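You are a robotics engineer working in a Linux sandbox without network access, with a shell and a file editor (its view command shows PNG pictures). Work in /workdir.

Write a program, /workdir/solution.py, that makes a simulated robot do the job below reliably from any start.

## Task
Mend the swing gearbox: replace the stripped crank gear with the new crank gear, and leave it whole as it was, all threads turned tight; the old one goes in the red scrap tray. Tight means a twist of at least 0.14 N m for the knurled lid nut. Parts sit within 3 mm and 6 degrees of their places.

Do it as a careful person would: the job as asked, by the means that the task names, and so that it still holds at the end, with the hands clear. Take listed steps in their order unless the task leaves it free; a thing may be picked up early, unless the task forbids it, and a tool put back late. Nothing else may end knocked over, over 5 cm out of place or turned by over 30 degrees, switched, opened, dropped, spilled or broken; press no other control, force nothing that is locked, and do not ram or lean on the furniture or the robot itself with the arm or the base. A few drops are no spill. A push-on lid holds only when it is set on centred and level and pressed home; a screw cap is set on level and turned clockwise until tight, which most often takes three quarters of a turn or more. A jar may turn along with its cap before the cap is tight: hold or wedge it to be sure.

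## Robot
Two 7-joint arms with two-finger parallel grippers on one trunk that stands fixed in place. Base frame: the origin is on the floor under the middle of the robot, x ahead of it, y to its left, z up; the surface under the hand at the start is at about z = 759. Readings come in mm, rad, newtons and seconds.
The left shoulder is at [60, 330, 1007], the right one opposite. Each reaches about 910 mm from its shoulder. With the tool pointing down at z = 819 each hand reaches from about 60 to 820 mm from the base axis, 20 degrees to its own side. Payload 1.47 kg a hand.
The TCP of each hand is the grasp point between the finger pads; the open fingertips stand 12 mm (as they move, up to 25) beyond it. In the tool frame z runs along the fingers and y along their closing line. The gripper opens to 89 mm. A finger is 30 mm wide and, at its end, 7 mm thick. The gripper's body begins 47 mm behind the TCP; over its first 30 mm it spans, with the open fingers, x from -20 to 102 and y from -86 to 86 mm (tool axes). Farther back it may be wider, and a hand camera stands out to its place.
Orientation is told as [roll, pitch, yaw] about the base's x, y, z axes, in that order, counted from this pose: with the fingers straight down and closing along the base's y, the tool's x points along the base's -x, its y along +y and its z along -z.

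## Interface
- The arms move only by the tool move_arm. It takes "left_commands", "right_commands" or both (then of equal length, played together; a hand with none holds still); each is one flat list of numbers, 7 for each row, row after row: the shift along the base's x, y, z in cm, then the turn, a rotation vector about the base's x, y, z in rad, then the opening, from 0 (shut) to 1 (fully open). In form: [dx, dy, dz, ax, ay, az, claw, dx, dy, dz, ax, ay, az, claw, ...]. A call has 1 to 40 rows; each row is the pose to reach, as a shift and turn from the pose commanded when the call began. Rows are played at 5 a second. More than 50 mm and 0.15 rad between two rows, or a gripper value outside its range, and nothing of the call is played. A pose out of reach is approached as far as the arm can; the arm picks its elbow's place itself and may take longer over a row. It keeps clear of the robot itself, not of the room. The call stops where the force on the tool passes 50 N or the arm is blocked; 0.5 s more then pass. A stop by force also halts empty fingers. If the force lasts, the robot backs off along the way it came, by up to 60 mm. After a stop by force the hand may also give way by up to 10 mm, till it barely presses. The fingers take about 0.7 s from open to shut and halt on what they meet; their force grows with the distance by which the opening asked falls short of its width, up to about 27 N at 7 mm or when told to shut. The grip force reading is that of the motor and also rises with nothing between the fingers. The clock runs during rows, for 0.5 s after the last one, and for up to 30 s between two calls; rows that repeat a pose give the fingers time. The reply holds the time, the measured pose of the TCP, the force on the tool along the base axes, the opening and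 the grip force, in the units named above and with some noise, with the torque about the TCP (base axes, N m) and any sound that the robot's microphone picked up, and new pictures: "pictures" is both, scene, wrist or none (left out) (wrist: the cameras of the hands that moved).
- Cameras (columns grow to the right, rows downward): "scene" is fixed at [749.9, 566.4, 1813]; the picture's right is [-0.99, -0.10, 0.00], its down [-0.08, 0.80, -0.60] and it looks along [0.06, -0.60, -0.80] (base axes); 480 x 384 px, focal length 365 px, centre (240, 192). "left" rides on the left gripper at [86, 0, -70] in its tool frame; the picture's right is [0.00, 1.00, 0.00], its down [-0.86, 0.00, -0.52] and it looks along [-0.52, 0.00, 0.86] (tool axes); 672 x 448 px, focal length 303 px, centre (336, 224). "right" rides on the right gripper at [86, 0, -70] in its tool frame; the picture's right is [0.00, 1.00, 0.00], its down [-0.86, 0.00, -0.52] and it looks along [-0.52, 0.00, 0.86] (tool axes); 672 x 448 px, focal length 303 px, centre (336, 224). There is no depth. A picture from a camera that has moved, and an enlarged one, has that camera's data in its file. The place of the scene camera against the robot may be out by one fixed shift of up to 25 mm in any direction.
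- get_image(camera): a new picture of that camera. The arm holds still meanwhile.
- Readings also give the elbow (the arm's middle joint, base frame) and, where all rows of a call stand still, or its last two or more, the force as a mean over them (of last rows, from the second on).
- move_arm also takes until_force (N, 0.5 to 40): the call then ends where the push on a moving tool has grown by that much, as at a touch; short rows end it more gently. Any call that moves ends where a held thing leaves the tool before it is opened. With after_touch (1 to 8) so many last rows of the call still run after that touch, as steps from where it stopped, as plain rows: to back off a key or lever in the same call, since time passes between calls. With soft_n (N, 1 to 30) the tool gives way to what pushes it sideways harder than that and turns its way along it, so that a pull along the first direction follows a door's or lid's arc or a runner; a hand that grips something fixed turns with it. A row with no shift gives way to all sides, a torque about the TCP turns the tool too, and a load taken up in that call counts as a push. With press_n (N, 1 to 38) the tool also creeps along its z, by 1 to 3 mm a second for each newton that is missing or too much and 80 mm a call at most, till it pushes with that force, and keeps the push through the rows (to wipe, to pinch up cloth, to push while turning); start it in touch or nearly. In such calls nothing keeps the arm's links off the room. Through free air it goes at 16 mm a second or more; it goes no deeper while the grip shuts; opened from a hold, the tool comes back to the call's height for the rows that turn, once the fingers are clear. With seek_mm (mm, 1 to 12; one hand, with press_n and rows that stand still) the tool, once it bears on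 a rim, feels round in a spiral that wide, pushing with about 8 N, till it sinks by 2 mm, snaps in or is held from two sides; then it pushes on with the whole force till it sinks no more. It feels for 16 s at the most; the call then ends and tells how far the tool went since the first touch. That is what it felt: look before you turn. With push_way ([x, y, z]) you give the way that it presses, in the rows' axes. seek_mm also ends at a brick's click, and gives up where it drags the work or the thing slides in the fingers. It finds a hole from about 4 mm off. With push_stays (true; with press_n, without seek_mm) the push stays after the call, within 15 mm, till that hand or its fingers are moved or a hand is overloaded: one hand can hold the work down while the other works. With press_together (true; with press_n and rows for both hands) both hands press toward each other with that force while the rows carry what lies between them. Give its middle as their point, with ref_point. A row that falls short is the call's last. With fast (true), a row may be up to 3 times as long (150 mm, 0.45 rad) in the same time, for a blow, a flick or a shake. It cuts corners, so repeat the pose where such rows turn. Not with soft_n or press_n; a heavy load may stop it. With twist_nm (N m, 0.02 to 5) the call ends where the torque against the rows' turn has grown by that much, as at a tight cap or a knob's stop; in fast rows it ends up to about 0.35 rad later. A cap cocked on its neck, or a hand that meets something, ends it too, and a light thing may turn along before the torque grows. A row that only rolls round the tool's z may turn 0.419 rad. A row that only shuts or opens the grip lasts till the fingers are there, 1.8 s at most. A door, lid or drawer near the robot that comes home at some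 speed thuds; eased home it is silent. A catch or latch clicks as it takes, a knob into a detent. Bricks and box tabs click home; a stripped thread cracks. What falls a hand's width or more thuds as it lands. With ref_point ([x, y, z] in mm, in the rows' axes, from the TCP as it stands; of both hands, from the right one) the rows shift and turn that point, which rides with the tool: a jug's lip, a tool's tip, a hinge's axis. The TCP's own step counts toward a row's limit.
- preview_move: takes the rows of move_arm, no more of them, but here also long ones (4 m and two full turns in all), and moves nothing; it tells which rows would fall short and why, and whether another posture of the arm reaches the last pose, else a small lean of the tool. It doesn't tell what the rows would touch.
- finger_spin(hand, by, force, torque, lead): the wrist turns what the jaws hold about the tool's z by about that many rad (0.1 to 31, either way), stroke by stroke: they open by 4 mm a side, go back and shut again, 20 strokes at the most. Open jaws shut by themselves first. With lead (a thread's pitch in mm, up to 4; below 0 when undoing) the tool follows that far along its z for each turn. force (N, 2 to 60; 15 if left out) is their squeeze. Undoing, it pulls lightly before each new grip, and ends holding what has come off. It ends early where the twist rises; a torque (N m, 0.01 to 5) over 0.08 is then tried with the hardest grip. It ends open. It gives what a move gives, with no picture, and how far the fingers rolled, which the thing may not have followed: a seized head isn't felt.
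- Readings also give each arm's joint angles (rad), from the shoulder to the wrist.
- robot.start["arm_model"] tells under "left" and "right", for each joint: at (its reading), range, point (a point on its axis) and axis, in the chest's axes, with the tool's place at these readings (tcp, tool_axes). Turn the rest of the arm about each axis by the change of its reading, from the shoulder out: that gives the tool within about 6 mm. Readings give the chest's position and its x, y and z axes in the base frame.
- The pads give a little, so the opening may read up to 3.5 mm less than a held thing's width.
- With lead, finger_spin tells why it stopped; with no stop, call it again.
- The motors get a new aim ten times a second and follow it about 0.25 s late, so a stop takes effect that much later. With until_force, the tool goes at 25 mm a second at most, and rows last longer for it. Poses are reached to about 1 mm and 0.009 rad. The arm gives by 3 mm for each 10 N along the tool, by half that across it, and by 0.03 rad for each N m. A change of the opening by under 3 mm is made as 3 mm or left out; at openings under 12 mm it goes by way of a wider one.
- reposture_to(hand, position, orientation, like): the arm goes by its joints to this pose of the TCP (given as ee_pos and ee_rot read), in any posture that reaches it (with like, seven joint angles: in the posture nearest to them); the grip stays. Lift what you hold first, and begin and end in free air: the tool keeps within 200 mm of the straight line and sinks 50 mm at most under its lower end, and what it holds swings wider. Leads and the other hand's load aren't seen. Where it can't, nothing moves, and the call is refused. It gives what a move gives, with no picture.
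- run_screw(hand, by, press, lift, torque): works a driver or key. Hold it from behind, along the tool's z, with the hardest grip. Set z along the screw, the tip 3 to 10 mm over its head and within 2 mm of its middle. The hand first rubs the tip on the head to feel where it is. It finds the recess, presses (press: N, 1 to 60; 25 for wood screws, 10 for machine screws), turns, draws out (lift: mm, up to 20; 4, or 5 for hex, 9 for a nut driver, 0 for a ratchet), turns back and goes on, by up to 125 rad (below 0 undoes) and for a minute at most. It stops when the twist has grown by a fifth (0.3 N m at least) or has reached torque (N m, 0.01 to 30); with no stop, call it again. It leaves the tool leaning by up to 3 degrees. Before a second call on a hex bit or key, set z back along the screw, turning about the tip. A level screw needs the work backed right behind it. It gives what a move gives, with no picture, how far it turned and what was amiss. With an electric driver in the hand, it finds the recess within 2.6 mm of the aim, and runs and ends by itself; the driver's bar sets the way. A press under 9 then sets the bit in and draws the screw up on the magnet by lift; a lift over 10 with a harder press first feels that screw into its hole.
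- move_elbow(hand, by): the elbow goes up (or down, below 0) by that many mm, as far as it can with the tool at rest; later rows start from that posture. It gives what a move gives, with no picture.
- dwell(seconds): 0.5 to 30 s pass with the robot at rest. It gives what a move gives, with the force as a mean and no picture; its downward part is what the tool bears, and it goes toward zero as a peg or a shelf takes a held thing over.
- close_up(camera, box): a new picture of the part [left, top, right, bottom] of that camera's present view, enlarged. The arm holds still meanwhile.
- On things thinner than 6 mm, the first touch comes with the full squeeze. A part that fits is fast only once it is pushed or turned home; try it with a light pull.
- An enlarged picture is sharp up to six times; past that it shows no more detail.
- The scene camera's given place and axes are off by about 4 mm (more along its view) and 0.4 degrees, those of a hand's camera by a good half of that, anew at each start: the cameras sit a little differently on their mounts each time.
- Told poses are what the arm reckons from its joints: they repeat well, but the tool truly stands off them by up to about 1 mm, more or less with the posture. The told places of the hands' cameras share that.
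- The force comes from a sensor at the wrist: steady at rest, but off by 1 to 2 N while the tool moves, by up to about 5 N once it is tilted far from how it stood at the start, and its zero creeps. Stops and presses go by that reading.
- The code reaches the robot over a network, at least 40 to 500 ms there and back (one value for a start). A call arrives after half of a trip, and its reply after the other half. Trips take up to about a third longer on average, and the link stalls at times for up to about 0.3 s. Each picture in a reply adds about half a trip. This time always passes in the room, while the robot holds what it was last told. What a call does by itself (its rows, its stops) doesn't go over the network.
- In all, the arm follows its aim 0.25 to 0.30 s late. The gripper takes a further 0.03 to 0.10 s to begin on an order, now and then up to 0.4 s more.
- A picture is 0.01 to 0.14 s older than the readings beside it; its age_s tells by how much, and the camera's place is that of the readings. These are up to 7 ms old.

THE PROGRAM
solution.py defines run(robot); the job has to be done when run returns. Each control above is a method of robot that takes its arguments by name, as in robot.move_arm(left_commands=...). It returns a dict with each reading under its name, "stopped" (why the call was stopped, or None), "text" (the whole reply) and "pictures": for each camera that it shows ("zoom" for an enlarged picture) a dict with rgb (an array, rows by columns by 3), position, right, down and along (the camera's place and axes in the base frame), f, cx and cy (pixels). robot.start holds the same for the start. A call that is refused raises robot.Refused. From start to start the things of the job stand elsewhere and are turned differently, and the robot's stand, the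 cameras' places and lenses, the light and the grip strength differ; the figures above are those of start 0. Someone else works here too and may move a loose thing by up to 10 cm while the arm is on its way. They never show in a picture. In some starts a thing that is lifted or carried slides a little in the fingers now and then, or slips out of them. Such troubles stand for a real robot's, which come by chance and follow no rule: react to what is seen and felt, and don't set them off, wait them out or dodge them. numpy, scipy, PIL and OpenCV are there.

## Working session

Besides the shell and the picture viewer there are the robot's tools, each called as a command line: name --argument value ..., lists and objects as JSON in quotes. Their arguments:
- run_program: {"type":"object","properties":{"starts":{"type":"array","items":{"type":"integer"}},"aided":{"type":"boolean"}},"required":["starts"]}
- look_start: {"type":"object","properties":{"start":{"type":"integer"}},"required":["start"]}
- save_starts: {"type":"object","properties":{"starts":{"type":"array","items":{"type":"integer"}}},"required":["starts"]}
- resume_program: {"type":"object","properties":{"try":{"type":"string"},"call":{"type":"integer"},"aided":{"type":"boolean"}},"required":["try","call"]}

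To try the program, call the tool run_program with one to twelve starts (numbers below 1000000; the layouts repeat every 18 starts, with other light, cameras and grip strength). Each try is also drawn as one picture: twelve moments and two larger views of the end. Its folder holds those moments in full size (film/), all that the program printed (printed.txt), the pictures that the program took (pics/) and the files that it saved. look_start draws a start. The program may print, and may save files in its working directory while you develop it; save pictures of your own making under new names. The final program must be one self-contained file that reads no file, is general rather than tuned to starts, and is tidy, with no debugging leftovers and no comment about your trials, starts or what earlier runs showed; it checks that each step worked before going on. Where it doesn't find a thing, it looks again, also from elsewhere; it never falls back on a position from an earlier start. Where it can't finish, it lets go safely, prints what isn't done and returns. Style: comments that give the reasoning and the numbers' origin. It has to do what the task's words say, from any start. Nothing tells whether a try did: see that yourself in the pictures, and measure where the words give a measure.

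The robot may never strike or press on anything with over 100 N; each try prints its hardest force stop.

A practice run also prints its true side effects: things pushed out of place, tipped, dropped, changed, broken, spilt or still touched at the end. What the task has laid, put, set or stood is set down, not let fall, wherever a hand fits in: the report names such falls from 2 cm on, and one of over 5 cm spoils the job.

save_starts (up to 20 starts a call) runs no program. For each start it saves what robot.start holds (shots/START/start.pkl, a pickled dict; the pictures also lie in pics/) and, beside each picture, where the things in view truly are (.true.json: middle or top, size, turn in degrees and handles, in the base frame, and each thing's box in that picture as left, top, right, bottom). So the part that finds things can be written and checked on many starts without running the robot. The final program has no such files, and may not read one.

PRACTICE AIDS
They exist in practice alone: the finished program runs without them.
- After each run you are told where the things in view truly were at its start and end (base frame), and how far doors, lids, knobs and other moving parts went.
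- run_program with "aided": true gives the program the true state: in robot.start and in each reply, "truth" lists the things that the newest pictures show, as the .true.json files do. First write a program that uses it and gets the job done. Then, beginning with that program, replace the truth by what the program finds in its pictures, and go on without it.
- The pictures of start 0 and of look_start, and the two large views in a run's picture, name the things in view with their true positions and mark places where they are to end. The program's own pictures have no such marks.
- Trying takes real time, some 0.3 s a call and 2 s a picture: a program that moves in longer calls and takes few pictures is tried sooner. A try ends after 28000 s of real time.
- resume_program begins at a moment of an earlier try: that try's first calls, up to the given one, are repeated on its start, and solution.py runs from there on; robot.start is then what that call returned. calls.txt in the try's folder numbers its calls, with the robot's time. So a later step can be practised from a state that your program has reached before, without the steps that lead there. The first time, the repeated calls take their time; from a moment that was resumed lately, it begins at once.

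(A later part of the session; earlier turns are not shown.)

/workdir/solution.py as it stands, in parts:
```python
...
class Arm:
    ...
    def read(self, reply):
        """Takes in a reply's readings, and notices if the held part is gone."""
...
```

View /tmp/m.png

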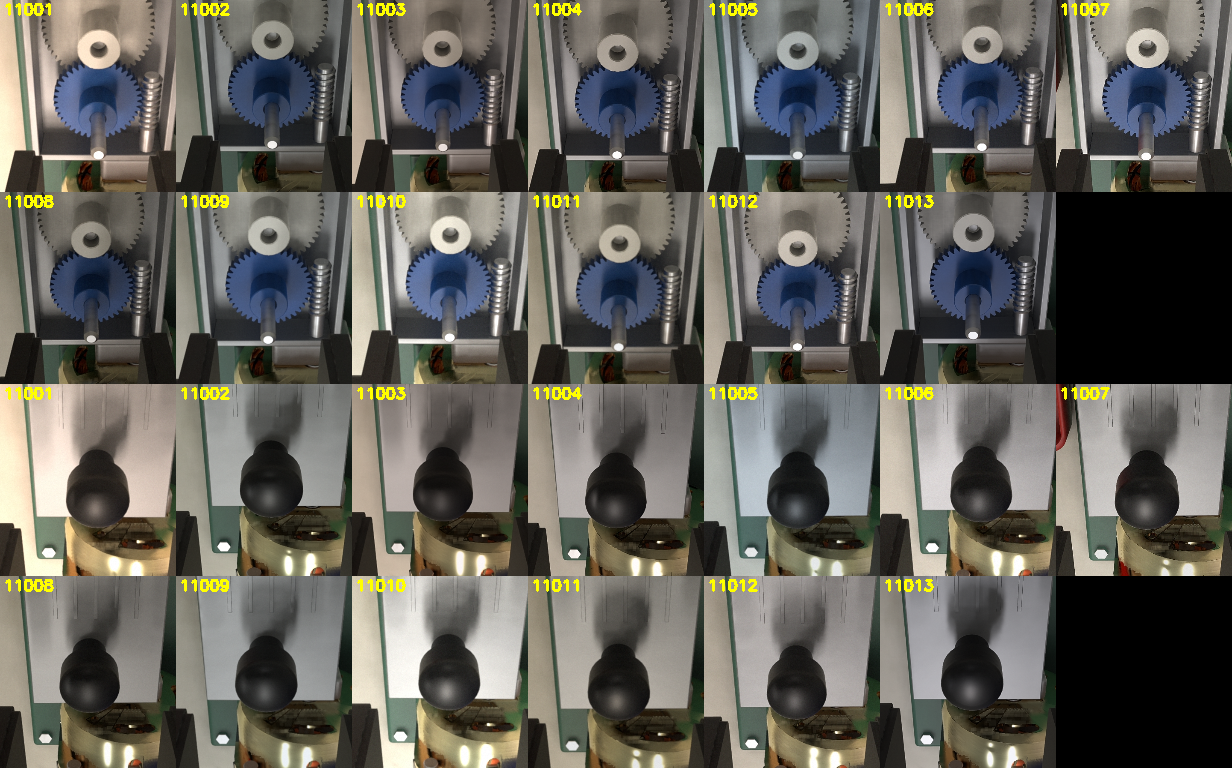

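View /tmp/m2.png

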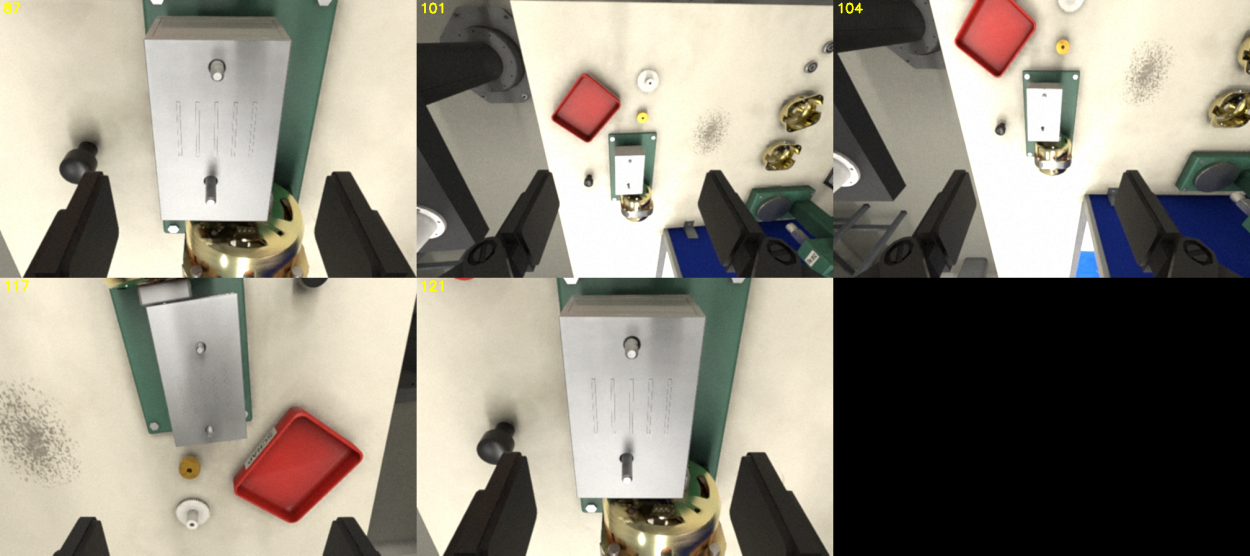

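```bash
cd /workdir && md5sum solution.py dev/solution_v73.py && wc -l solution.py && python3 -c "import ast;ast.parse(open('solution.py').read());print('parses')" && grep -nE "open\(|imwrite|imread|pickle|truth|np\.save|np\.load" solution.py | head
```

```text
baee3ab174bd1c28478ba9e877b2fdcd  solution.py
baee3ab174bd1c28478ba9e877b2fdcd  dev/solution_v73.py
1910 solution.py
parses
```

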